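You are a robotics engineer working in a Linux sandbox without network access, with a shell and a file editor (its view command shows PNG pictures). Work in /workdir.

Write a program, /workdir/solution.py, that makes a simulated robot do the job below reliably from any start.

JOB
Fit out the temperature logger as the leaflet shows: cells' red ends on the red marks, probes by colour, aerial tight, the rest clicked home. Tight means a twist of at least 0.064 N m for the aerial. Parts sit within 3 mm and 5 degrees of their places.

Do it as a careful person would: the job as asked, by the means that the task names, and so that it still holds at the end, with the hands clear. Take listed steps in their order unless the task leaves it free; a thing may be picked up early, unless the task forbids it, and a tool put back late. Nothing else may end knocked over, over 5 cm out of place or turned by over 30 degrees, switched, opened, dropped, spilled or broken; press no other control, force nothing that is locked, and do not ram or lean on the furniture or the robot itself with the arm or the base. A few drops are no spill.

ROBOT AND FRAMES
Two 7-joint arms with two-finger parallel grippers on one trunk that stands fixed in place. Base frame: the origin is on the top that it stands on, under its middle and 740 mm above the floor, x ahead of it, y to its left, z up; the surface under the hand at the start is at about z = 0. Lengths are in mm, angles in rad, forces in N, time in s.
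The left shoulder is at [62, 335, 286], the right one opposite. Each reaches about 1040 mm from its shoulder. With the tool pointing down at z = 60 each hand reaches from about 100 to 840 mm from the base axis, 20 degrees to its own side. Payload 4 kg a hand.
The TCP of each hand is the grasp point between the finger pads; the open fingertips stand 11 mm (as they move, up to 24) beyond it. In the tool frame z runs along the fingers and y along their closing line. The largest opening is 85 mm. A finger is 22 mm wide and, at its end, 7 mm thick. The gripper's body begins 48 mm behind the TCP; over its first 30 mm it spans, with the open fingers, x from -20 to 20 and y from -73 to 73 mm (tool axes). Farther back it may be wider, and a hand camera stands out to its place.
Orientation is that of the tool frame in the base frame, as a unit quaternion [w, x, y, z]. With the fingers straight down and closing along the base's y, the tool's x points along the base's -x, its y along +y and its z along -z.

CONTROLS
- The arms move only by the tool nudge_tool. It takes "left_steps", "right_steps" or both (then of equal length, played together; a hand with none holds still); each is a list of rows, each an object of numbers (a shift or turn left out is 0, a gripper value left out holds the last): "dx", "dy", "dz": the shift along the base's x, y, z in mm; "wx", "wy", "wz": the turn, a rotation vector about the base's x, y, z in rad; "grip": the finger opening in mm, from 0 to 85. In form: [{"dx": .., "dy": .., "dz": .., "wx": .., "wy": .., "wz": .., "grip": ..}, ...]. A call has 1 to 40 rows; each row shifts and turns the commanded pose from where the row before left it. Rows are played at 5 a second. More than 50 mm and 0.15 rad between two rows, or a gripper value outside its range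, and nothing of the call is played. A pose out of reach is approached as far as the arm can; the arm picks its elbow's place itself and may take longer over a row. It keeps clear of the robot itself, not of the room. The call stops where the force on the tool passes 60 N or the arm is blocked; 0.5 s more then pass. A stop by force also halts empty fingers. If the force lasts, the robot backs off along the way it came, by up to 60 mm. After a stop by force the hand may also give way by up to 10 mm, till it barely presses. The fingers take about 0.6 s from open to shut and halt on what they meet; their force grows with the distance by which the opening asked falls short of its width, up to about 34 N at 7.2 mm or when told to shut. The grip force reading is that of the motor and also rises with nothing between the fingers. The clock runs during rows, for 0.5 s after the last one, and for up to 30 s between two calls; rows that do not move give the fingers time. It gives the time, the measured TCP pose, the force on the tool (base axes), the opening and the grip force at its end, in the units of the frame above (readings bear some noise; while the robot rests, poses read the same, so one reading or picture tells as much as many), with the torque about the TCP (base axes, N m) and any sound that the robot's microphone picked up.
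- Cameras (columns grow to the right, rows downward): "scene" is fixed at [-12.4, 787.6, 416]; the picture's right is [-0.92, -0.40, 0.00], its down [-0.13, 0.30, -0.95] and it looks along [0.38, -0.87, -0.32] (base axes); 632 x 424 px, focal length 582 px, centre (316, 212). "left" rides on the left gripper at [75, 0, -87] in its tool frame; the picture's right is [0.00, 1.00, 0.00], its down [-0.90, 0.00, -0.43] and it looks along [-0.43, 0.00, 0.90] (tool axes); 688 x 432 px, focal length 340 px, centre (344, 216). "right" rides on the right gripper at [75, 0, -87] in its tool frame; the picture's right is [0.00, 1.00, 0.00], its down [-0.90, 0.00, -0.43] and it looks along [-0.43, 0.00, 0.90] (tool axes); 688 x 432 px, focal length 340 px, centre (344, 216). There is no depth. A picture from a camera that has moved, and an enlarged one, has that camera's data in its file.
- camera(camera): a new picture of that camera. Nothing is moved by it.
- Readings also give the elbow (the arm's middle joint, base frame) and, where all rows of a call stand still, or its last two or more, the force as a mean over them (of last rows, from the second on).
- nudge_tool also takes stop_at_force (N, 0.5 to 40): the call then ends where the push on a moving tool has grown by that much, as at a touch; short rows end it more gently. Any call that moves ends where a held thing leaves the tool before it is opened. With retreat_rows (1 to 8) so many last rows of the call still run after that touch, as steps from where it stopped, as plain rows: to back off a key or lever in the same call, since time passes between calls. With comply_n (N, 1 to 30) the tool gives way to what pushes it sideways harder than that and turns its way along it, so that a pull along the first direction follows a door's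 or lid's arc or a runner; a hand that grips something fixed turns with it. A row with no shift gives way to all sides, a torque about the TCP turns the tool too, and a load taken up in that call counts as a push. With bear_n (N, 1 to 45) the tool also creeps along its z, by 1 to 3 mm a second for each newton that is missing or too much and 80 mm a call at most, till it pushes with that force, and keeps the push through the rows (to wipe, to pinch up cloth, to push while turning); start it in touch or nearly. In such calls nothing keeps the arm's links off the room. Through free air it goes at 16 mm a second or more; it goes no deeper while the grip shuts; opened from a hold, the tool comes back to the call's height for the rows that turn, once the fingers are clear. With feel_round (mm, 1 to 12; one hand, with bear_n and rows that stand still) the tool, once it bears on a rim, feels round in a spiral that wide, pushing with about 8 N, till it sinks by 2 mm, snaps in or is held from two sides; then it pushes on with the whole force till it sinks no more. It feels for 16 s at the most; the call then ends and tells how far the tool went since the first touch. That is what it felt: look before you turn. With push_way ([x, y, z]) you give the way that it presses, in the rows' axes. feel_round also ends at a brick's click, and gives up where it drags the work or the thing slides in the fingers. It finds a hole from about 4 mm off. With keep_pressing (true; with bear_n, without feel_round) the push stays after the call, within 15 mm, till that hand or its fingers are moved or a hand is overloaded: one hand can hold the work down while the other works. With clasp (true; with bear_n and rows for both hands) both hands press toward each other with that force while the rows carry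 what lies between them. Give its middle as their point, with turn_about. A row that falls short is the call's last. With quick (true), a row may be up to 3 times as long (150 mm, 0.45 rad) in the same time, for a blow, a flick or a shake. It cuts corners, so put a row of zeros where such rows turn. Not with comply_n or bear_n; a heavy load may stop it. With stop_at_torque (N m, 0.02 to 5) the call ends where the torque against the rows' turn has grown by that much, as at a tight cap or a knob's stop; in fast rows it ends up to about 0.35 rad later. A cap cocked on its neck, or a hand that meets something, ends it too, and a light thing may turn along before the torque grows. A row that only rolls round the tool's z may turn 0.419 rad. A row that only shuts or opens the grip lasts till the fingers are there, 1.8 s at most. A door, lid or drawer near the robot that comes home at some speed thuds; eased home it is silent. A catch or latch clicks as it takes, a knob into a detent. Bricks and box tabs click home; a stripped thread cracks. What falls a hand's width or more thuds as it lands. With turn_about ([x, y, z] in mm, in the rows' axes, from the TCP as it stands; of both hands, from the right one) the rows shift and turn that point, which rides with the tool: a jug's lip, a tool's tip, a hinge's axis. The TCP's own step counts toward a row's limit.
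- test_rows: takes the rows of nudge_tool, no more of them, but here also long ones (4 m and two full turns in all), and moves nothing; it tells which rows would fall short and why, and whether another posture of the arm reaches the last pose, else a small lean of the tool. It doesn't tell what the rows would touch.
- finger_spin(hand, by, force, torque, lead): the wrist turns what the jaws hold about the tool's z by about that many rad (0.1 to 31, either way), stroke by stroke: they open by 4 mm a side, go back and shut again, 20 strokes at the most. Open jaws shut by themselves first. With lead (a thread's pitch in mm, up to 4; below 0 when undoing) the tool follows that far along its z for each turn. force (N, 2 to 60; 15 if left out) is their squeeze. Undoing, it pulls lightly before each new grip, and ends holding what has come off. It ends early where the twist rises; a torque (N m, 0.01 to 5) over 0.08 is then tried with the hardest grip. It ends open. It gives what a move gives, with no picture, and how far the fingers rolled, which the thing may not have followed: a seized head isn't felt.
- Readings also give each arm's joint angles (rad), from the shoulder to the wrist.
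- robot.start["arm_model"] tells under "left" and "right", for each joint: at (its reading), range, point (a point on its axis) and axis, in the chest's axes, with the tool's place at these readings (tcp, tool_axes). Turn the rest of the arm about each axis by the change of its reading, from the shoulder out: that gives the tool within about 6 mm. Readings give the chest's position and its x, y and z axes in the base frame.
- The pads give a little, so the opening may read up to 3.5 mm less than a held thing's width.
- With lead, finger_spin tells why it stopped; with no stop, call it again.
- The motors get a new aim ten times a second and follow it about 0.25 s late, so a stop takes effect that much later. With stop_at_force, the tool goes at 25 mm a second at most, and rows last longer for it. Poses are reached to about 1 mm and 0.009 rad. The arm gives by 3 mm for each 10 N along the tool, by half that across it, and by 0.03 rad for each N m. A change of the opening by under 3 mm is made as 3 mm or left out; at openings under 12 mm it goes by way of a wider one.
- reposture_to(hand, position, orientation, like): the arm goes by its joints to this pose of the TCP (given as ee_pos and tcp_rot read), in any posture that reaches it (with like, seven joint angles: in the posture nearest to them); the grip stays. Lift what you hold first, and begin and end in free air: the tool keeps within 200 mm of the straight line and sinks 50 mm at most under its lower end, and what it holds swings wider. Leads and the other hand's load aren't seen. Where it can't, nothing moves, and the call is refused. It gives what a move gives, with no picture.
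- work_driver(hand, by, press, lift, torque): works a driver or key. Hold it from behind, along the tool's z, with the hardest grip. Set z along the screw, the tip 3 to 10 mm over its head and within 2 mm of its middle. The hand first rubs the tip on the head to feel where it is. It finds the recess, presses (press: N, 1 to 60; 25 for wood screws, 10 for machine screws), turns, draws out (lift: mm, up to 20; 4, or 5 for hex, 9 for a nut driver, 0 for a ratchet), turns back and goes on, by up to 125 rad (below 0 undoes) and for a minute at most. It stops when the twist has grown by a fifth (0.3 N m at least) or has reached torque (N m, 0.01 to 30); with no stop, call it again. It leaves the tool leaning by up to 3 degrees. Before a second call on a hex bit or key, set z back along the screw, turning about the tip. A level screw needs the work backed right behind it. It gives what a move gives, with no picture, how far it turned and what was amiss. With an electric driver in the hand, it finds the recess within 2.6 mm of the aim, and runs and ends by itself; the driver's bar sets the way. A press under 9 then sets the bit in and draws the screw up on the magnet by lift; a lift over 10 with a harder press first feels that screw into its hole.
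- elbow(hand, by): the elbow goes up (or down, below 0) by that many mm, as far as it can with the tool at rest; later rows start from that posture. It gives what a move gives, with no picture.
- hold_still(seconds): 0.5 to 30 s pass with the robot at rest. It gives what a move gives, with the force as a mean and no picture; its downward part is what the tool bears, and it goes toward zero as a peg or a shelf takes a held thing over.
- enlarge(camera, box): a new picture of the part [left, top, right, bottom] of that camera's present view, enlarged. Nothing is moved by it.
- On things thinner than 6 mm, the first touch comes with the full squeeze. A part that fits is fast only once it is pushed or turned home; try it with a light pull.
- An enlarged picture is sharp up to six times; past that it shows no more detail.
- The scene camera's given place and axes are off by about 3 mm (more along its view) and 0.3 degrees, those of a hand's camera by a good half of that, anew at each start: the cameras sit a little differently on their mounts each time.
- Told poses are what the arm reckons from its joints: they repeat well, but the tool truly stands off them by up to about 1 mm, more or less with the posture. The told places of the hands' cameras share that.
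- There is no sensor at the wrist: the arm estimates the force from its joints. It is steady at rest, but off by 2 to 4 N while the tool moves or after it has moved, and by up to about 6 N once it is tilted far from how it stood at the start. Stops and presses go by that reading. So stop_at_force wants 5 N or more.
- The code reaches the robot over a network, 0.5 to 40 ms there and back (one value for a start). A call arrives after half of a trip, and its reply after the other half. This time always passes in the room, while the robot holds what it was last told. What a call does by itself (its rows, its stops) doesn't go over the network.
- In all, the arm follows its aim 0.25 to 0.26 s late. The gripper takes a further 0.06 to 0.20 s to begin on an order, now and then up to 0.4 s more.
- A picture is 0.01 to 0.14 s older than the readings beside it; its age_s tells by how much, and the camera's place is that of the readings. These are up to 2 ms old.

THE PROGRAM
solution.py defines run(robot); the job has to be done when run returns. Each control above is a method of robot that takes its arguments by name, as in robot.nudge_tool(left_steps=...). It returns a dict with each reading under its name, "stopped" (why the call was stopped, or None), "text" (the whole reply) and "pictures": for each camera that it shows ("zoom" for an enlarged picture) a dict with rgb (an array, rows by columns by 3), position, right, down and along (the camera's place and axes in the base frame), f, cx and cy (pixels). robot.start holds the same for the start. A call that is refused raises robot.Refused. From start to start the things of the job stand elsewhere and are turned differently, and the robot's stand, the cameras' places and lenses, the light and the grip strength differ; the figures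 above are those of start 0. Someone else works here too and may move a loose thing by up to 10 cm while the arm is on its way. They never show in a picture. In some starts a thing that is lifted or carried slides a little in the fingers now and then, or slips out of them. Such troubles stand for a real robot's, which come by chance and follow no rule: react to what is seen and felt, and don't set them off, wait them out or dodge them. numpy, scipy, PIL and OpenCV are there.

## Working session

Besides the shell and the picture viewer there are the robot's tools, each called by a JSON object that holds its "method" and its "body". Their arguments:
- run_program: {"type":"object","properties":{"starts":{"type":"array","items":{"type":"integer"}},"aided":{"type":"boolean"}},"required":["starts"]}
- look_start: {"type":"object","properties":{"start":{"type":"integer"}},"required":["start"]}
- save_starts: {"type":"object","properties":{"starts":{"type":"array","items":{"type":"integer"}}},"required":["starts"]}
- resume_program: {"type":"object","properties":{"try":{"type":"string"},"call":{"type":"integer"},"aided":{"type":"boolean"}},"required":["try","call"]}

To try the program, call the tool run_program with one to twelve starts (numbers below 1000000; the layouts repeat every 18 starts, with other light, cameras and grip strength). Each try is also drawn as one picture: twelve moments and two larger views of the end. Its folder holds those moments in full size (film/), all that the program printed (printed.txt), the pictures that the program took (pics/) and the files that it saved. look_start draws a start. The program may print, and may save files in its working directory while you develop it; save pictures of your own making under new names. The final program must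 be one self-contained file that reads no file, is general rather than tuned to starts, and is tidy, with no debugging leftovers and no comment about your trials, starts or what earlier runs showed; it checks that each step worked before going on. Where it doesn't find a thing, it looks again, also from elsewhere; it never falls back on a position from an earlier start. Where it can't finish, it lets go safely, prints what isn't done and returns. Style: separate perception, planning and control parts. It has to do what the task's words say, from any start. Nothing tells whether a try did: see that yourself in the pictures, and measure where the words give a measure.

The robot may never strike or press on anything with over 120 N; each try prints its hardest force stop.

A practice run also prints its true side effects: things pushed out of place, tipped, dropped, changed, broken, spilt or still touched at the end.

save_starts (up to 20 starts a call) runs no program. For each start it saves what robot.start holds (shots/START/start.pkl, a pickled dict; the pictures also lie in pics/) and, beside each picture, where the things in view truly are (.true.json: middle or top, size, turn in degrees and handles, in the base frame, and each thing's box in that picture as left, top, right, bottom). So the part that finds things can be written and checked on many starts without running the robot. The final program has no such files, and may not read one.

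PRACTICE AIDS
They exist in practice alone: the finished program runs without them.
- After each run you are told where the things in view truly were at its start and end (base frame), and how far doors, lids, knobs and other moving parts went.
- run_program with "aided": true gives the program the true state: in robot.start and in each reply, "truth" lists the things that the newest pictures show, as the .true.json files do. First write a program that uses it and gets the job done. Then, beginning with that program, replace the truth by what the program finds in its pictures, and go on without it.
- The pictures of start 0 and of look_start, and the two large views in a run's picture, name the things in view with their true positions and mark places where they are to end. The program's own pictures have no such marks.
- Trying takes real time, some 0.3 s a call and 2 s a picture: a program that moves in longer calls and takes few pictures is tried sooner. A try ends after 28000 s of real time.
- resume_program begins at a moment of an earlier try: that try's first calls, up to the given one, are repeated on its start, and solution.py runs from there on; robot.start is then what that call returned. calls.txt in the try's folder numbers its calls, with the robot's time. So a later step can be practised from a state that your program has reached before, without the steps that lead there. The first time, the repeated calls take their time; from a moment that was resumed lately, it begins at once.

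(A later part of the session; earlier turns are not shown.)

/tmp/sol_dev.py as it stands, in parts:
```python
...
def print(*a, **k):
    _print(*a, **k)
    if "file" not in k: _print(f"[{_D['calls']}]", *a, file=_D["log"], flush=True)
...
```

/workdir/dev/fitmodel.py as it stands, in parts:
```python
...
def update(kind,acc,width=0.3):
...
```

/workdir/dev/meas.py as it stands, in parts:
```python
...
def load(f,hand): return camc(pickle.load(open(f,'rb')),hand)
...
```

```bash
cd /workdir && ls && wc -l src/* && cat build.py && cat dev/two.sh && cat dev/c5.py
```

```text
build.py
dev
pics
runs
shots
solution.py
src
src_bak1
src_bak2
src_bak3
src_bak4
src_bak5
src_bak6
src_bak7
src_bak8
start0
view
   137 src/a_geometry.py
   363 src/b_models.py
   660 src/c_perception.py
   504 src/d_planning.py
   659 src/e_control.py
  2323 total
import sys,re
parts=[open(f'/workdir/src/{n}.py').read().strip('\n') for n in ('a_geometry','b_models','c_perception','d_planning','e_control')]
s='\n\n\n'.join(parts)+'\n'
if 'final' in sys.argv: s=''.join(l for l in s.splitlines(True) if not l.rstrip().endswith('# DEV'))
else:
    s+=open('/workdir/dev/log.py').read()
    for a in sys.argv[1:]: s+='\n'+open(a).read()
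open('/workdir/solution.py','w').write(s); compile(s,'solution.py','exec'); print(len(s.splitlines()),'lines')
#!/bin/bash
python $1 0 > /tmp/a0 2>&1 & python $1 1 > /tmp/a1 2>&1; wait; cat /tmp/a0 /tmp/a1 | sort
exec(open('/workdir/dev/ev.py').read())
# replays searches for loose parts after the stock is taken; saves results
ds=[d for p in os.environ.get('PAT','033').split() for d in sorted(glob.glob('/workdir/runs/%s_start*'%p)) if os.path.exists(d+'/events.pkl')]
R={}
for d in ds[int(sys.argv[1])::2]:
    for e in events(d):
        if e['what']!='find' or e['n']<28 or e['name'] in ('case','leaflet','probe board','battery board'): continue
        sc,by,V=restore(d,e); th=by[e['name']]; res={}
        def note(tag,thing,pose,support,found,views): res.update(pose=pose,support=support,found=found)
        sc.find(th,V,*e['k']['a'],**e['k']['kw'])
        if res['pose'] is None: continue
        p=res['pose']; R[d[-12:],e['n'],e['name']]=(round(math.degrees(angle_between(Z,p[:3,2]))),round(float(np.abs(err(e,th,p)).max()),1),round(float(res['support']),2),res['found'],[t.get('tilt') for t in e['truth'].get(NAMES.get(th.name,th.name),[])])
pickle.dump(R,open(f"/tmp/c5_{os.environ['TAG']}_{sys.argv[1]}.pkl",'wb'))
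```

```bash
cd /workdir && time TAG=b PAT="033 034" dev/two.sh dev/c5.py; python - <<'E'
import pickle
A={};B={}
for i in (0,1):
    A.update(pickle.load(open(f'/tmp/c5_a_{i}.pkl','rb')));B.update(pickle.load(open(f'/tmp/c5_b_{i}.pkl','rb')))
print(len(A),len(B))
for k in sorted(A):
    if k not in B or A[k][:4]!=B[k][:4]: print(k,A[k],B.get(k))
E
```

```text
283 283
('033_start131', 62, 'cover') (79, 7.0, 0.52, True, [0]) (0, 0.5, 0.46, True, [0])
('034_start135', 49, 'cover') (78, 8.1, 0.55, True, [180]) (180, 0.9, 0.5, True, [180])
('034_start135', 51, 'cover') (78, 8.0, 0.45, True, [180]) (180, 10.4, 0.38, True, [180])
('034_start137', 41, 'cover') (90, 31.0, 0.38, True, [166]) (90, 31.9, 0.38, True, [166])
real	3m29.450s
user	6m42.474s
sys	0m2.020s
```

```bash
cd /workdir && cat src/a_geometry.py src/b_models.py
```

```text
"""Fits out the temperature logger: cells, cover, display, memory stick, aerial, probes.

The file has five parts: geometry, models, perception, planning and control.
Lengths are in mm, angles in rad, forces in N. A pose is a 4 x 4 matrix.
"""
import collections
import contextlib
import functools
import itertools
import math
from dataclasses import dataclass

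import cv2
import numpy as np
from scipy.ndimage import gaussian_filter
from scipy.spatial import ConvexHull
from scipy.spatial.transform import Rotation

# =====================================================================================
# Geometry
# =====================================================================================

X, Y, Z = np.eye(3)


def unit(v):
    v = np.asarray(v, float)
    return v / np.maximum(np.linalg.norm(v, axis=-1, keepdims=True), 1e-12)


def wrap(angle):
    return (angle + math.pi) % math.tau - math.pi


def rot(vector):
    """The rotation matrix of a rotation vector."""
    return cv2.Rodrigues(np.asarray(vector, float))[0]


def rotvec(matrix):
    return Rotation.from_matrix(matrix[:3, :3]).as_rotvec()


def rot_between(a, b):
    """The smallest rotation that takes direction a to direction b."""
    axis = np.cross(a, b)
    if np.linalg.norm(axis) < 1e-9:
        axis = np.cross(a, X if abs(unit(a)[0]) < 0.9 else Y)
    return rot(unit(axis) * angle_between(a, b))


def angle_between(a, b):
    return math.acos(float(np.clip(unit(a) @ unit(b), -1, 1)))


def frame(rotation=None, place=(0, 0, 0)):
    pose = np.eye(4)
    if rotation is not None:
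        pose[:3, :3] = rotation
    pose[:3, 3] = place
    return pose


def flat(x, y, z, yaw=0.0):
    return frame(rot(Z * yaw), (x, y, z))


def inverse(pose):
    return frame(pose[:3, :3].T, -pose[:3, :3].T @ pose[:3, 3])


def carry(pose, points):
    """Points of a frame, expressed in its parent."""
    return np.asarray(points, float) @ pose[:3, :3].T + pose[:3, 3]


def shifted(pose, by):
    return frame(pose[:3, :3], pose[:3, 3] + by)


def turned_about(pose, rotation, pivot):
    """The pose after a turn about a point of its own frame."""
    after = rotation @ pose[:3, :3]
    return frame(after, carry(pose, pivot) - after @ pivot)


def yaw_of(pose):
    return math.atan2(pose[1, 0], pose[0, 0])


def distance(a, b):
    return float(np.linalg.norm(a[:3, 3] - b[:3, 3]))


def turn_between(a, b):
    return float(np.linalg.norm(rotvec(a[:3, :3] @ b[:3, :3].T)))


def is_over(a, b):
    """Whether the first pose is the second one, only higher."""
    return math.hypot(*(a - b)[:2, 3]) < 2 and a[2, 3] > b[2, 3] and turn_between(a, b) < 0.03


def ramp(value, zero_at, one_at):
    return np.clip((value - zero_at) / (one_at - zero_at), 0, 1)


def disc(radius):
    return cv2.getStructuringElement(cv2.MORPH_ELLIPSE, (2 * radius + 1,) * 2)


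TOOL_DOWN = np.diag([-1.0, 1.0, -1.0])
CAMERA_PLACE = np.array([75.0, 0.0, -87.0])


def tool_rotation(heading, lean=(0, 0, 0)):
    """Fingers down with the camera facing along heading, then leant by a level rotation vector."""
    return rot(lean) @ rot(Z * heading) @ TOOL_DOWN


def heading_and_lean(pose):
    lean = rot_between(-Z, pose[:3, 2])
    return yaw_of(lean.T @ pose[:3, :3] @ TOOL_DOWN), rotvec(lean)


def tool_line(start, end, extra_turns=0, step=15.0, turn_step=0.1):
    """Tool poses on a straight line; the heading goes the short way, plus whole extra turns."""
    heading, lean = heading_and_lean(start)
    end_heading, end_lean = heading_and_lean(end)
    spin = wrap(end_heading - heading) + math.tau * extra_turns
    turn = abs(spin) + np.linalg.norm(end_lean - lean)
    count = max(1, math.ceil(distance(start, end) / step), math.ceil(turn / turn_step))
    return [frame(tool_rotation(heading + s * spin, lean + s * (end_lean - lean)),
                  start[:3, 3] + s * (end[:3, 3] - start[:3, 3]))
            for s in np.arange(1, count + 1) / count]




# =====================================================================================
# Models
# =====================================================================================

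PLAIN, PRINT, DARK, WHITE, BEIGE, SCREEN, RED, ORANGE, YELLOW, GREEN, TEAL, PURPLE = range(12)
NOTHING = -1


class Solid:
    """A convex body of one colour. A very thin one stands for a printed mark.

    A glossy face loses its colour when it is seen at less than the glancing angle.
    """

    def __init__(self, colour, corners, glancing=0.0):
        hull = ConvexHull(corners)
        self.colour, self.glancing = colour, glancing
        self.corners = hull.points[hull.vertices]
        self.centre = (self.corners.min(0) + self.corners.max(0)) / 2
        self.radius = np.linalg.norm(self.corners - self.centre, axis=1).max()
        self.triangles = hull.points[hull.simplices]
        self.planes, self.face_of = np.unique(hull.equations.round(5) + 0.0, axis=0,
                                              return_inverse=True)
        pairs = [(i, k, j) for i, others in enumerate(hull.neighbors) for k, j in enumerate(others)
                 if self.face_of[i] < self.face_of[j]]
        self.edges = np.array([np.delete(self.triangles[i], k, axis=0) for i, k, _ in pairs])
        self.edge_faces = np.array([self.face_of[[i, j]] for i, _, j in pairs])

    def heights(self, points):
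        """How far points lie above the plane of each face."""
        return points @ self.planes[:, :3].T + self.planes[:, 3]

    def cast(self, origins, directions):
        """How far each ray goes before it enters the solid; infinite where it misses."""
        slope = directions @ self.planes[:, :3].T
        slope[np.abs(slope) < 1e-9] = 1e-9
        reach = -self.heights(origins) / slope
        enter = np.where(slope < 0, reach, 0).max(1)
        return np.where(enter < np.where(slope > 0, reach, np.inf).min(1), enter, np.inf)

    def skin(self, spacing):
        """Points spread evenly over the surface, with their normals and the area of each."""
        a, b, c = self.triangles.transpose(1, 0, 2)
        areas = np.cumsum(np.linalg.norm(np.cross(b - a, c - a), axis=1) / 2)
        count = max(10, int(areas[-1] / spacing ** 2))
        steps = np.arange(count) + 0.5
        which = np.searchsorted(areas, steps * areas[-1] / count)
        u, v = np.outer((0.7548777, 0.5698403), steps)[..., None] % 1
        u, v = np.where(u + v > 1, (1 - u, 1 - v), (u, v))
        points = a[which] + u * (b - a)[which] + v * (c - a)[which]
        return points, self.planes[self.face_of[which], :3], np.full(count, areas[-1] / count)

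    def wires(self, spacing):
        """Points along all edges."""
        return np.concatenate([np.linspace(a, b, 2 + int(np.linalg.norm(b - a) / spacing))
                               for a, b in self.edges])

    def outline(self, eye, spacing):
        """Points on the outline as seen from the eye, and the direction of the edge at each."""
        facing = self.heights(eye)[self.edge_faces] > self.glancing * np.linalg.norm(eye - self.centre)
        starts, ends = self.edges[facing[:, 0] != facing[:, 1]].transpose(1, 0, 2)
        seen = np.linalg.norm(np.cross(ends - starts, unit(starts - eye)), axis=1)
        if not len(seen):
            return np.empty((0, 3)), np.empty((0, 3))
        total = np.cumsum(seen)
        marks = np.arange(spacing / 2, total[-1], spacing)
        which = np.searchsorted(total, marks)
        share = ((total[which] - marks) / seen[which])[:, None]
        return ends[which] + share * (starts - ends)[which], unit(ends - starts)[which]


def block(colour, size, centre, bevel=0.0, glancing=0.0):
    corners = [np.multiply(signs, np.divide(size, 2) - bevel * (1 - keep))
               for signs in itertools.product((-1, 1), repeat=3) for keep in np.eye(3)]
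    return Solid(colour, np.add(corners, centre), glancing)


def slab(colour, size, centre, radius):
    """A block whose upright edges are rounded."""
    width, depth, height = np.divide(size, 2) - (radius, radius, 0)
    arc = [(width + radius * math.cos(a), depth + radius * math.sin(a), height)
           for a in np.linspace(0, math.pi / 2, 4)]
    return Solid(colour, [np.multiply(signs, point) + centre for point in arc
                          for signs in itertools.product((-1, 1), repeat=3)])


def turned(colour, profile, x=0.0, y=0.0, sides=24):
    """A solid of revolution about an upright axis; the profile lists radius and height."""
    angles = (np.arange(sides) + 0.5) * math.tau / sides
    grow = 1 + (math.pi / sides) ** 2 / 3
    return Solid(colour, [(x + grow * r * math.cos(a), y + grow * r * math.sin(a), z)
                          for r, z in profile for a in angles])


def patch(colour, width, depth, x, y, z):
    return block(colour, (width, depth, 0.04), (x, y, z + 0.02))


def spot(colour, diameter, x, y, z):
    return turned(colour, [(diameter / 2, z), (diameter / 2, z + 0.04)], x, y)


class Shape:
    """Solids that move as one."""

    def __init__(self, solids):
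        self.solids = solids
        self.corners = np.concatenate([solid.corners for solid in solids])
        self.centre = (self.corners.min(0) + self.corners.max(0)) / 2
        self.radius = np.linalg.norm(self.corners - self.centre, axis=1).max()

    def cast(self, origins, directions):
        """The distance and the colour of what each ray meets first."""
        origins = np.broadcast_to(origins, directions.shape)
        reach, colour = np.full(len(directions), np.inf), np.full(len(directions), NOTHING)
        close = np.flatnonzero(passes_near(self, origins, directions))
        for solid in self.solids if len(close) else ():
            rays = close[passes_near(solid, origins[close], directions[close])]
            if len(rays):
                hit = solid.cast(origins[rays], directions[rays])
                first = hit < reach[rays]
                reach[rays[first]], colour[rays[first]] = hit[first], solid.colour
        return reach, colour

    def holds(self, points, margin=0.0):
        """Which points lie inside, or within the margin."""
        return np.any([solid.heights(points).max(1) < margin for solid in self.solids], axis=0)

    def cloud(self):
        """Surface points, close enough for checks on room."""
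        step = max(3.0, self.radius / 20)
        return thinned(np.concatenate([solid.wires(step) for solid in self.solids]
                                      + [solid.skin(1.5 * step)[0] for solid in self.solids]), step / 3)


def passes_near(body, origins, directions):
    offset = body.centre - origins
    along = np.einsum("ij,ij->i", offset, directions)
    return np.einsum("ij,ij->i", offset, offset) - along ** 2 < body.radius ** 2


def thinned(points, spacing):
    return points[np.unique((points / spacing).round(), axis=0, return_index=True)[1]]


def tip_reach(gap):
    """How far the fingertips stand beyond the TCP."""
    return math.sqrt(57.1 ** 2 - (gap / 2 - 5.6) ** 2) - 32.9


def link(half_width, radius, start, end):
    """A bar of the finger linkage between two (y, z) points."""
    ring = [(radius * math.cos(a), radius * math.sin(a)) for a in np.arange(8) * math.tau / 8]
    return Solid(DARK, [(x, y + dy, z + dz) for x in (-half_width, half_width)
                        for y, z in (start, end) for dy, dz in ring])


HAND_BODY = Shape([
    block(DARK, (40, 84, 52), (0, 0, -74)), block(DARK, (24, 44, 38), (-45, 0, -102)),
    block(DARK, (30, 32, 32), (81, 0, -98)), block(DARK, (35, 32, 20), (52, 0, -115)),
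    block(DARK, (52, 90, 35), (56, 0, -152)), turned(DARK, [(38, -100), (38, -145)], sides=12),
    turned(DARK, [(48, -145), (56, -300), (56, -360)], sides=12)])


@functools.cache
def fingers(gap):
    """Both fingers with their linkages, in the tool frame; the gap is a whole number."""
    tip, solids = tip_reach(gap), []
    for side in (-1, 1):
        face = side * gap / 2
        elbow = (face + side * 27, tip - 49)
        knuckle = (side * (57.5 + 0.1 * gap), -63.5 - 0.29 * gap)
        pad = [(x * width, face + side * y, tip - z) for x in (-1, 1) for y in (0, 7)
               for width, z in ((9.5, 0), (11, 1.5), (11, 37.5))]
        solids += [Solid(DARK, pad), block(DARK, (15, 5.5, 42), (0, face + side * 9.75, tip - 28)),
                   link(19.5, 6.5, (face + side * 6.5, tip - 43), (side * 13, -78)),
                   link(13, 6, (face + side * 6.5, tip - 43), elbow),
                   link(13, 6, elbow, knuckle), link(13, 6, knuckle, (side * 30, -85))]
    return Shape(solids)


STAND = Shape([turned(PLAIN, [(58, 0), (58, 800)], 60, y, 12) for y in (-330, 330)]
              + [turned(PLAIN, [(54, 0), (54, 45), (45, 85)], sides=12),
                 block(PLAIN, (182, 62, 32), (-27, 0, 94)),
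                 Solid(PLAIN, [(x + back, y, z) for x in (-20, 20) for y in (-20, 20)
                               for back, z in ((0, 100), (-150, 800))])])
WALL = Shape([block(PLAIN, (400, 1600, 800), (200, 0, 400))])
UNKNOWN = Shape([block(PLAIN, (500, 1200, 270), (550, 0, 135))])


@dataclass
class Handling:
    """How a part is held and fitted.

    grips: the axes along which the jaws can close on it, each with its width there.
    parks: the directions that may point down when it is laid on the bare table, the best first.
    depth: how far over its seat it can first meet the case.
    entry: how far over its seat it meets nothing if it is well aimed.
    force: the push that takes it home.  lean: the most that the hand may lean while it is fitted.
    top: the point that the fingertips press on, and their opening for that.
    spare_grips: less firm grips, good only for getting it out of a tight place.
    """
    grips: tuple
    parks: tuple
    depth: float
    entry: float
    force: float
    lean: float
    top: tuple
    spare_grips: tuple = ()


class Kind(Shape):
    """What a thing looks like and how it can lie.

    keys: groups of colours that it is first picked out by.  proof: the support that a sighting needs.
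    downs: the directions, in its own frame, that point down when it rests.
    spins: how many turns about its z leave it looking the same.
    level: the height of its frame, for a thing that always stands flat on the table.
    """

    def __init__(self, solids, keys, proof, downs=(-Z,), spins=1, handling=None, level=None):
        super().__init__(solids)
        self.keys, self.proof, self.handling, self.level = keys, proof, handling, level
        self.downs = unit(downs)
        self.rests = [rot_between(down, -Z) for down in self.downs]
        self.twins = np.array([flat(0, 0, 0, k * math.tau / spins) for k in range(spins)])
        self.is_round = spins > 4

    def underside(self, pose):
        """Of the directions that can point down at rest, the one that does so most in the pose."""
        downs = np.concatenate([carry(twin, self.downs) for twin in self.twins])
        return downs[(downs @ pose[2, :3]).argmin()]

    def unrolled(self, pose):
        """The pose with a round part's roll taken out."""
        if self.is_round:
            return pose @ flat(0, 0, 0, math.atan2(-pose[2, 1], -pose[2, 0]))
        return pose

    def levelled(self, pose):
        """The nearest pose in which the thing could rest on a level top."""
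        pose = self.unrolled(pose)
        return turned_about(pose, rot_between(pose[:3, :3] @ self.underside(pose), -Z), self.centre)

    def slant(self, pose):
        """How far the thing is turned from that pose of rest."""
        return turn_between(self.levelled(pose), self.unrolled(pose))

    def nearest_twin(self, pose, like):
        """Of the poses that look the same as the first, the one turned least from the second."""
        relative = pose[:3, :3].T @ like[:3, :3]
        spin = math.atan2(relative[1, 0] - relative[0, 1], relative[0, 0] + relative[1, 1])
        step = 1e-6 if self.is_round else math.tau / len(self.twins)
        return pose @ flat(0, 0, 0, step * round(spin / step))

    def flecks(self):
        """Open surface points: their places, normals, areas and colours."""
        parts = []
        for solid in self.solids:
            points, normals, areas = solid.skin(min(self.radius / 6, solid.radius / 2.5))
            keep = ~self.holds(points + 0.02 * normals) & (solid.colour != PLAIN)
            parts.append((points[keep], normals[keep], areas[keep],
                          np.full(keep.sum(), solid.colour)))
        return [np.concatenate(column) for column in zip(*parts)]


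CASE_HEIGHT = 37.0
SOCKETS = {PURPLE: (30, 40), GREEN: (-8, 40), YELLOW: (-46, 40), RED: (-84, 40)}
DISPLAY_SLOT, STICK_SLOT, STUD, BAY_Y, BAY_XS = (-55, -5), (30, -5), (84, 40), -51, (28.5, -28.5)


def case_solids():
    solids = [slab(WHITE, (210.4, 150.4, 2.5), (0, -2, -1.25), 3),
              slab(PLAIN, (210, 150, CASE_HEIGHT - 2.5), (0, -2, -1.25 - CASE_HEIGHT / 2), 3),
              patch(DARK, 34.5, 16.5, *DISPLAY_SLOT, 0), patch(DARK, 22.3, 14.9, *STICK_SLOT, 0),
              turned(PLAIN, [(6.2, 0), (6.2, 3.3)], *STUD, 6), turned(PLAIN, [(3, 3), (3, 10.5)], *STUD)]
    solids += [spot(colour, 24.6, x, y, 0) for colour, (x, y) in SOCKETS.items()]
    solids += [block(DARK, (5.2, 24.7, 19), (x, BAY_Y, 9.5)) for x in (-57.1, 0, 57.1)]
    for x in BAY_XS:
        solids += [patch(DARK, 50.5, 21.6, x + 0.8, BAY_Y, 0), patch(RED, 13.5, 18.7, x + 17.6, BAY_Y, 0.04)]
        solids += [block(DARK, (5.7, 3.3, 12), (x + dx, BAY_Y + dy, 6))
                   for dx in (-20, 20) for dy in (-15.2, 15.2)]
    return solids


def probe_kind(colour):
    return Kind([turned(PLAIN, [(2.4, -14), (3, -13.4), (3, 0)]),
                 turned(colour, [(7.4, 0), (7.9, 0.6), (7.9, 26.5), (3.4, 33.5)]),
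                 turned(PLAIN, [(2.5, 33.5), (2.5, 71.3), (1.2, 72.8)])],
                [[colour]], 0.33, (-Z, X), 24, Handling(((Y, 15.8),), (X,), 15, 9, 22, 0.9, ((0, 0, 31), 9), ((Y, 5),)))


CASE = Kind(case_solids(), [[PURPLE], [GREEN], [YELLOW]], 0.27, level=CASE_HEIGHT)
CELL = Kind([turned(DARK, [(12.4, -25), (13, -24.4), (13, 12.2)]),
             turned(RED, [(13, 12.2), (13, 23.8)]), turned(PLAIN, [(3.5, 23.8), (3.5, 25)])],
            [[RED]], 0.33, (X, -Z), 24, Handling(((Y, 26), (Z, 50)), (X,), 20, 12, 16, 0.45, ((-13, 0, 0), 0)))
COVER = Kind([block(TEAL, (128, 42, 32), (0, 0, 16), 0.8, 0.2)],
             [[TEAL]], 0.33, (-Z, Y, Z, X), 2, Handling(((Y, 42), (Z, 32)), (-Z, X, Y, Z), 26, 22, 22, 0.3, ((0, 0, 32), 0)))
DISPLAY = Kind([block(DARK, (54, 34, 16), (0, 0, 8), 1.1), block(PLAIN, (24, 6, 8), (0, 0, -4)),
                patch(SCREEN, 46.5, 18.5, 0, 4.7, 16)]
               + [spot(ORANGE, 6, x, -10.8, 16) for x in (-13.6, 0, 13.6)],
               [[DARK, SCREEN, ORANGE], [SCREEN]], 0.4,
               (-Z, (0, 0.55, -1), (0, -0.55, -1), Y, -Y, X, -X, Z), 1,
               Handling(((X, 54), (Y, 34)), ((0, 0.55, -1), (0, -0.55, -1), Y, -Y, Z), 9, 8, 23, 0.7, ((0, 5, 16), 0)))
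STICK = Kind([block(ORANGE, (19, 12, 34), (0, 0, 17), 0.9), block(PLAIN, (12, 4.5, 11), (0, 0, -5.5))],
             [[ORANGE]], 0.33, (Y, X, -Z, Z), 2, Handling(((X, 19), (Y, 12), (Z, 45)), (Y, X), 12, 8, 20, 0.9, ((0, 0, 34), 0)))
AERIAL = Kind([turned(DARK, [(8.5, 0), (8.5, 19), (5.7, 29.5)]),
               turned(DARK, [(5.7, 29.5), (4.4, 83), (3.2, 84.6), (1.2, 85)])],
              [[DARK]], 0.55, (-Z, X), 24, Handling(((Y, 10.5),), (-Z, X), 8, 6, 8, 0.05, ((0, 0, 15), 28), ((Y, 17),)))
PROBES = {colour: probe_kind(colour) for colour in SOCKETS}
PROBE_BOARD = Kind([block(BEIGE, (169.5, 169.5, 10), (0, 0, 5)), slab(PLAIN, (144, 22, 16), (0, 58, 18), 3),
                    slab(PLAIN, (48, 28, 10), (-40, -35, 15), 3), patch(DARK, 26, 8, -40, -35, 20),
                    slab(PLAIN, (24, 16, 14), (50, -48, 17), 3), patch(DARK, 13.5, 6.5, 50, -48, 24)],
                   [[BEIGE]], 0.3, level=0)
BATTERY_BOARD = Kind([block(BEIGE, (159.5, 169.5, 10), (0, 0, 5))], [[BEIGE]], 0.3, spins=2, level=0)
CRADLES = Shape([block(PLAIN, (29, 37, 15.5), (x, y, 7.75)) for x in (-35, 35) for y in (-33.5, 33.5)])
LEAFLET = Kind([Solid(PRINT, [(x, y + back, z) for x in (-210, 210) for back in (0, 0.5)
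                              for y, z in ((-95.6, 0), (53.9, 266))])], [], 0.3, level=0)
SHADES = {
    CASE: [Solid(DARK, [(x * (105 + spread), y * (75 + spread) - 2, z) for x, y in ends
                        for spread, z in ((0, -3), (0, -CASE_HEIGHT), (8, -CASE_HEIGHT))])
           for ends in itertools.pairwise([(1, 1), (1, -1), (-1, -1), (-1, 1), (1, 1)])],
    LEAFLET: [Solid(DARK, [(x, y, z) for x in (-215, 215) for y, z in ((-95, 0), (54, 266), (140, 0))])]}


@dataclass(eq=False)
class Thing:
    """One thing on the table; its pose is None while it isn't known, and doubtful if it wants a look.

    Its strictness scales the proof that a sighting of it needs; it is eased when searches fail.
    A part also has a seat, the pose that it is to end in, in the case's frame. It is fast once it
    has been pushed or screwed home, and fitted once it has been seen in its seat after that.
    """
    name: str
    kind: Shape
    pose: np.ndarray = None
    last_place: np.ndarray = None
    doubtful: bool = True
    strictness: float = 1.0
    seat: np.ndarray = None
    fast: bool = False
    fitted: bool = False

    @property
    def middle(self):
        return carry(self.pose, self.kind.centre)


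def job_parts():
    """The parts in the leaflet's order."""
    cells = [Thing(f"{name} cell", CELL, seat=frame(rot(Y * math.pi / 2), (x, BAY_Y, 12)))
             for name, x in zip(("first", "second"), BAY_XS)]
    probes = [Thing(f"{name} probe", PROBES[colour], seat=flat(*SOCKETS[colour], -1))
              for name, colour in (("purple", PURPLE), ("green", GREEN), ("yellow", YELLOW), ("red", RED))]
    return [*cells, Thing("cover", COVER, seat=flat(0, BAY_Y, -1)),
            Thing("display", DISPLAY, seat=flat(*DISPLAY_SLOT, -1)),
            Thing("memory stick", STICK, seat=flat(*STICK_SLOT, -1)),
            Thing("aerial", AERIAL, seat=flat(*STUD, 2.5)), *probes]
```

```bash
cd /workdir && sed -n 1,340p src/c_perception.py
```

```text
# =====================================================================================
# Perception
# =====================================================================================

HUES = {RED: (357, 9, 14), ORANGE: (19, 8, 13), YELLOW: (42, 10, 15), GREEN: (138, 22, 32),
        TEAL: (189, 12, 20), PURPLE: (276, 22, 34)}


def likeness(pixels):
    """How well pixels fit each colour, from 0 to 1. The fourth channel is the light round about."""
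    red, green, blue, around = np.moveaxis(pixels, -1, 0)
    hue, saturation, value = cv2.split(cv2.cvtColor(pixels[..., :3].copy(), cv2.COLOR_RGB2HSV))
    vivid = ramp(saturation * value / (value + 15), 0.33, 0.52)
    warmth = (red - blue) / (red + blue + 20) - 0.125 * np.log((value + 1) / 130)
    greenness = (green - 0.7 * red - 0.3 * blue) / (value + 20)
    relative = (value + 10) / (around + 10)
    like = np.empty((PURPLE + 1, *value.shape), np.float32)
    for colour, (middle, inner, outer) in HUES.items():
        like[colour] = vivid * ramp(np.abs((hue - middle + 180) % 360 - 180), outer, inner)
    dark = np.maximum(ramp(value, 45, 25), ramp(relative, 0.75, 0.5) * ramp(value, 115, 75))
    like[DARK] = dark * (1 - like[RED:].max(0))
    like[WHITE] = like[PRINT] = ramp(relative, 0.85, 1.15) * (1 - vivid)
    like[SCREEN] = ramp(greenness, 0.02, 0.06) * (1 - vivid) * (1 - dark)
    like[BEIGE] = ramp(warmth, 0.03, 0.09) * (1 - vivid) * (1 - like[SCREEN]) * (1 - dark)
    like[PLAIN] = 0.7 - 0.4 * vivid
    return like


class Camera:
    """What has been learnt about one hand's camera: its colour cast and its error of mounting."""

    def __init__(self):
        self.cast = np.ones(3, np.float32)
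        self.error = np.eye(4)

    def balance(self, views):
        """Takes the middle colour of the table top for grey."""
        pixels = np.concatenate([view.rgb[:270:4, 120:560:4].reshape(-1, 3) for view in views])
        pixels = pixels[(pixels.mean(1) > 60) & (pixels.max(1) < 235)].astype(np.float32)
        if len(pixels):
            self.cast = np.median(pixels / pixels.mean(1, keepdims=True), axis=0)


class View:
    """One picture of a hand's camera, with the place of the camera, the fingers and their load."""

    def __init__(self, picture, camera, tool, gap, held=None):
        self.rgb, self.camera, self.focal = picture["rgb"], camera, picture["f"]
        self.centre = np.array([picture["cx"], picture["cy"]]) - 0.5
        self.told = frame(np.transpose([picture[k] for k in ("right", "down", "along")]),
                          picture["position"])
        self.tool = tool
        self.hand = [Thing("fingers", fingers(round(gap)), tool)] + ([held] if held else [])

    @property
    def pose(self):
        return self.told @ self.camera.error

    def project(self, points):
        pose = self.pose
        local = (points - pose[:3, 3]) @ pose[:3, :3]
        return self.centre + self.focal * local[..., :2] / np.maximum(local[..., 2:], 1)

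    def contains(self, places, margin=0):
        return np.all((places > margin) & (places < np.array(self.rgb.shape[1::-1]) - 1 - margin), -1)

    def scale(self, points):
        """Pixels to the millimetre at the points."""
        return self.focal / np.maximum((points - self.pose[:3, 3]) @ self.pose[:3, 2], 1)

    def pixels(self):
        colours = cv2.GaussianBlur(self.rgb / self.camera.cast, (0, 0), 0.6)
        small = cv2.resize(colours.max(2), None, fx=1 / 8, fy=1 / 8, interpolation=cv2.INTER_AREA)
        around = cv2.GaussianBlur(small, (0, 0), 25 * self.focal / max(self.told[2, 3], 150) / 8)
        return np.dstack([colours, cv2.resize(around, self.rgb.shape[1::-1])])

    def colours(self):
        half = cv2.resize(self.pixels, None, fx=0.5, fy=0.5, interpolation=cv2.INTER_AREA)
        like, grey = likeness(half), half[..., :3].mean(2)
        lines = ramp(cv2.morphologyEx(grey, cv2.MORPH_BLACKHAT, disc(2)) / (grey + 30), 0.06, 0.15)
        like[PRINT] = ramp(cv2.GaussianBlur(lines, (0, 0), 6), 0.01, 0.07)
        glare = ramp(half[..., :3].min(2), 190, 230)
        return np.maximum(2 * like - 1, 0.8 * glare - 1).astype(np.float16)

    def shadow(self, solids, pose):
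        """The part of the half-size picture that the solids cover."""
        mask = np.zeros(self.colours.shape[1:], np.uint8)
        for solid in solids:
            points = carry(pose, solid.corners if solid.radius < 100 else solid.wires(40))
            points = points[self.scale(points) < self.focal / 15]
            if len(points) > 2:
                corners = (self.project(points) / 2).round().astype(np.int32)
                cv2.fillConvexPoly(mask, cv2.convexHull(corners), 1)
        return cv2.dilate(mask, disc(2)) > 0

    def evidence(self, palette, others):
        """For each colour, a half-size map from -1 to 1 that leaves out what others account for."""
        screens = self.hand + [thing for thing in others if thing.kind in (LEAFLET, STAND)]
        unseen = np.any([self.shadow(thing.kind.solids, thing.pose) for thing in screens], axis=0)
        maps = np.where(unseen, 0, self.colours[palette]).astype(np.float32)
        for colour, shown in zip(palette, maps):
            for thing in others:
                alike = [solid for solid in thing.kind.solids if colour in (solid.colour, PRINT)]
                taken = self.shadow(alike, thing.pose)
                if colour == DARK and thing.kind in SHADES:
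                    taken |= self.shadow(SHADES[thing.kind], thing.pose)
                shown[taken] = np.minimum(shown[taken], -0.2)
            if colour == DARK:
                np.minimum(shown, 0.5, out=shown)
        maps[:, [0, -1]] = maps[:, :, [0, -1]] = 0
        return maps


class Search:
    """A rough search for one kind of thing, by where its colours show in several views."""

    def __init__(self, kind, views, others):
        self.kind, self.views = kind, views
        self.palette, self.codes = np.unique(kind.flecks[3], return_inverse=True)
        self.maps = [view.evidence(self.palette, others) for view in views]
        self.random = np.random.default_rng(0)

    @staticmethod
    def _cells(view, maps, points):
        places = (view.project(points) / 2 + 0.25).astype(np.int32)
        return np.clip(places[..., 1], 0, maps.shape[1] - 1), np.clip(places[..., 0], 0, maps.shape[2] - 1)

    def score(self, poses):
        """The area over which each pose agrees with the pictures, less that where it doesn't."""
        if len(poses) > 300:
            return np.concatenate([self.score(poses[i:i + 300]) for i in range(0, len(poses), 300)])
        points, normals, areas, _ = self.kind.flecks
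        turned_back = poses[:, :3, :3].transpose(0, 2, 1)
        places = points @ turned_back + poses[:, None, :3, 3]
        total = np.zeros(len(poses))
        for view, maps in zip(self.views, self.maps):
            eyes = (turned_back @ (view.pose[:3, 3] - poses[:, :3, 3])[..., None])[..., 0]
            facing = np.maximum(unit(eyes - self.kind.centre) @ normals.T, 0)
            total += (facing * maps[(self.codes, *self._cells(view, maps, places))]) @ areas
        return total - np.abs(total) * ramp(self._lowest(poses), -3, -15)

    def _lowest(self, poses):
        return (poses[:, 2, :3] @ self.kind.corners.T).min(1) + poses[:, 2, 3]

    def peaks(self, key, low, high):
        """The places between two corners where the key colours stand out in most views."""
        grain = max(np.median(np.ptp(solid.corners, axis=0)) / 3
                    for solid in self.kind.solids if solid.colour in key)
        step = max(grain / 2, (high - low)[:2].max() / 250)
        grid = np.stack(np.meshgrid(*(np.arange(a, b, d) for a, b, d in zip(
            low, high, (step, step, 9))), indexing="ij"), -1)
        shown = np.array([maps[np.isin(self.palette, key)].max(0)[self._cells(view, maps, grid)]
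                          for view, maps in zip(self.views, self.maps)])
        votes = np.maximum(shown, 0).sum(0) ** 2 / (1 + np.abs(shown).sum(0))
        near, far = (gaussian_filter(votes, (size / step, size / step, 0.7), mode="nearest")
                     for size in (grain, 3 * grain))
        votes = near - 0.8 * far
        best = votes.max(2)
        rows, columns = np.nonzero((best >= cv2.dilate(best, disc(3))) & (best > 0.02 * best.max()))
        order = np.argsort(-best[rows, columns])[:8 if DARK in key else 4]
        return [grid[i, j, votes[i, j].argmax()] for i, j in zip(rows[order], columns[order])]

    def guesses(self, key, place):
        """Every way of lying that puts the key colours on the place."""
        points, normals, areas, colours = self.kind.flecks
        poses = []
        for rest in self.kind.rests:
            weights = areas * np.isin(colours, key) * np.maximum(normals @ rest[2] + 0.5, 1e-6)
            anchor = weights @ points / weights.sum()
            spun = self.kind.is_round and abs(rest[2, 2]) > 0.9
            count = 1 if spun else 24 if self.kind.level is None else 72
            for yaw in np.arange(count) * math.tau / count:
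                rotation = rot(Z * yaw) @ rest
                poses.append(frame(rotation, place - rotation @ anchor))
        return poses

    def climb(self, poses, widths, tries):
        """Improves poses by trying small random changes of them."""
        freedom = np.array([1, 1, 1, 1, 1, 1] if self.kind.level is None else [1, 1, 0, 0, 0, 1])
        sizes = freedom * np.repeat([1, 1 / self.kind.radius], 3) * max(1, self.kind.radius / 60)
        for width in widths:
            changes = self.random.normal(size=(len(poses), tries, 6)) * sizes * width
            changes[:, 0] = 0
            trials = changed(np.repeat(poses, tries, 0), changes.reshape(-1, 6), self.kind.centre)
            order = np.argsort(-self.score(trials).reshape(-1, tries))[:, :tries // 8, None]
            poses = changed(poses, np.take_along_axis(changes, order, 1).mean(1), self.kind.centre)
        return poses

    def distinct(self, poses, count):
        """The best of the poses, no two of them alike."""
        poses, chosen = poses[np.argsort(-self.score(poses))], []
        while len(poses) and len(chosen) < count:
            chosen.append(poses[0])
            poses = poses[mismatch(self.kind, poses[0], poses) > 0.35 * self.kind.radius]
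        return np.array(chosen)

    def best(self, guesses, count):
        poses = np.array(guesses)
        if self.kind.level is None:
            poses[:, 2, 3] -= np.minimum(self._lowest(poses), 0)
        else:
            poses[:, 2, 3] = self.kind.level
        for share, widths, tries in ((8, (6, 4), 24), (2, (4, 3, 2, 1.5, 1), 40)):
            poses = self.climb(self.distinct(poses, share * count), widths, tries)
        return self.distinct(poses, count)


def changed(poses, changes, pivot):
    """Each pose after its change: a shift, and a turn about a point of its own frame."""
    after = poses.copy()
    after[:, :3, :3] = Rotation.from_rotvec(changes[:, 3:]).as_matrix() @ poses[:, :3, :3]
    after[:, :3, 3] += changes[:, :3] + (poses - after)[:, :3, :3] @ pivot
    return after


def mismatch(kind, pose, others):
    """About how far the points of a thing lie apart in two poses, its symmetry allowed for."""
    relative = inverse(pose) @ others
    cosine = relative[..., 2, 2] if kind.is_round else np.max(
        [np.trace(relative @ twin, axis1=-2, axis2=-1) / 2 - 1 for twin in kind.twins], axis=0)
    apart = relative[..., :3, :] @ np.append(kind.centre, 1) - kind.centre
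    return np.linalg.norm(apart, axis=-1) + 0.7 * kind.radius * np.arccos(np.clip(cosine, -1, 1))


def first_met(things, eye, points):
    """The distance and colour of what lies first on the lines from the eye through the points."""
    directions = unit(points - eye)
    reach, colour = np.full(len(points), np.inf), np.full(len(points), NOTHING)
    for thing in things:
        hit, met = thing.kind.cast(carry(inverse(thing.pose), eye), directions @ thing.pose[:3, :3])
        colour = np.where(hit < reach, met, colour)
        reach = np.minimum(hit, reach)
    return reach, colour


def in_plain_sight(points, view, others):
    """Which points lie within a view with nothing before them."""
    eye = view.pose[:3, 3]
    free = first_met(view.hand + others, eye, points)[0] > np.linalg.norm(points - eye, axis=1) - 3
    return free & view.contains(view.project(points), 3)


class Outline:
    """The edges that a thing in a given pose should show in a view."""

    def __init__(self, kind, pose, view, others):
        eye = view.pose[:3, 3]
        spacing = max(min(kind.radius / 22, 3), 2 / view.scale(carry(pose, kind.centre)))
        pieces = []
        for solid in kind.solids:
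            points, edges = solid.outline(carry(inverse(pose), eye), spacing)
            points, centre = carry(pose, points), carry(pose, solid.centre)
            outward = unit(np.cross(edges @ pose[:3, :3].T, points - eye))
            outward *= np.sign(np.einsum("ij,ij->i", outward, points - centre))[:, None]
            pieces.append((points, outward, np.full(len(points), solid.colour)))
        points, outward, inside = (np.concatenate(column) for column in zip(*pieces))
        framed = view.contains(view.project(points), 4)
        points, outward, inside = points[framed], outward[framed], inside[framed]
        probes = np.concatenate([points - 0.3 * outward, points + 0.6 * outward])
        own, own_colour = (v.reshape(2, -1) for v in first_met([Thing("", kind, pose)], eye, probes))
        others = [thing for thing in view.hand if thing.kind is not kind] + others
        met, colour = (v.reshape(2, -1) for v in first_met(others, eye, probes))
        reach = np.linalg.norm(points - eye, axis=1)
        outside = np.where(own[1] < met[1] + 2, own_colour[1],
                           np.where(colour[1] == inside, inside, NOTHING))
        in_sight = (own_colour[0] == inside) & (own[0] > reach - 5) & (met.min(0) > reach - 4)
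        keep = in_sight & (outside != inside)
        self.view, self.spacing = view, spacing
        self.length = spacing * (in_sight if kind.solids[0].glancing else keep).sum()
        self.points, self.outward = points[keep], outward[keep]
        self.inside, self.outside = inside[keep], outside[keep]

    def match(self, reach):
        """For each point the three best edges within the reach: how far outward, and how good."""
        if not len(self.points):
            return np.zeros((0, 3)), np.zeros((0, 3))
        view, index = self.view, np.arange(len(self.points))
        places = view.project(self.points)
        along = unit(view.project(self.points + np.cross(
            self.outward, unit(self.points - view.pose[:3, 3]))) - places)
        across = along[:, ::-1] * (1, -1)
        scale = np.einsum("ij,ij->i", view.project(self.points + self.outward) - places, across)
        across, scale = across * np.sign(scale)[:, None], np.maximum(np.abs(scale), 1e-3)
        half = math.ceil(reach * np.median(scale)) + 1
        steps = np.arange(-half - 3, half + 4)
        lines = (places[:, None] + steps[:, None] * across[:, None]).astype(np.float32)
        profile = sum(cv2.remap(view.pixels, lines + (side * along[:, None]).astype(np.float32), None,
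                                cv2.INTER_LINEAR, borderMode=cv2.BORDER_REPLICATE)
                      for side in (-1.5, 0, 1.5)) / 3
        slope = np.linalg.norm(profile[:, 4:-2, :3] - profile[:, 2:-4, :3], axis=2)
        contrast = slope / (profile[:, 3:-3, :3].mean(2) + 25)
        like = likeness(profile)
        inner = like[self.inside, index]
        outer = np.where((self.outside > PRINT)[:, None], like[self.outside, index],
                         np.where((self.inside == PLAIN)[:, None], 1, 1 - inner))
        quality = (contrast / (contrast + 0.15) * (0.1 + 0.9 * inner[:, :-6])
                   * (0.3 + 0.7 * outer[:, 6:]))
        padded = np.pad(slope, ((0, 0), (1, 1)), constant_values=1e6)
        quality *= (slope >= padded[:, :-2]) & (slope > padded[:, 2:])
        best, index = np.argsort(-quality, axis=1)[:, :3], index[:, None]
        before, at, after = (padded[index, best + k] for k in range(3))
        fine = np.clip((after - before) / np.maximum(4 * at - 2 * before - 2 * after, 1e-6), -0.5, 0.5)
        return (steps[3:-3][best] + fine) / scale[:, None], quality[index, best]


@dataclass
class Sighting:
    """A pose with its support: how well the edges in sight bear it out, and how long they are."""
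    pose: np.ndarray
    support: float
    length: float

    @property
    def merit(self):
        return (self.support - 0.2) * self.length


def judge(kind, pose, views, others):
    total = judged = length = 0.0
    for view in views:
        outline = Outline(kind, pose, view, others)
        tolerance = 0.5 + 1 / view.scale(carry(pose, kind.centre))
        offsets, quality = outline.match(1.5 * tolerance)
        total += outline.spacing * (quality / (1 + (offsets / tolerance) ** 4)).max(1).sum()
        judged += outline.spacing * len(offsets)
        length += outline.length
    return Sighting(pose, total / max(judged, 2 * kind.radius), length)


def leeway(shifts, turns, axes=None):
    """The stiffness with which a fit is held to its first guess, from how far off that may be."""
    axes = np.kron(np.eye(2), np.eye(3) if axes is None else axes[:3, :3])
    return axes @ np.diag(np.concatenate([shifts, turns]) ** -2.0) @ axes.T


LOOSE = leeway((10, 10, 10), (0.3, 0.3, 0.3))
```

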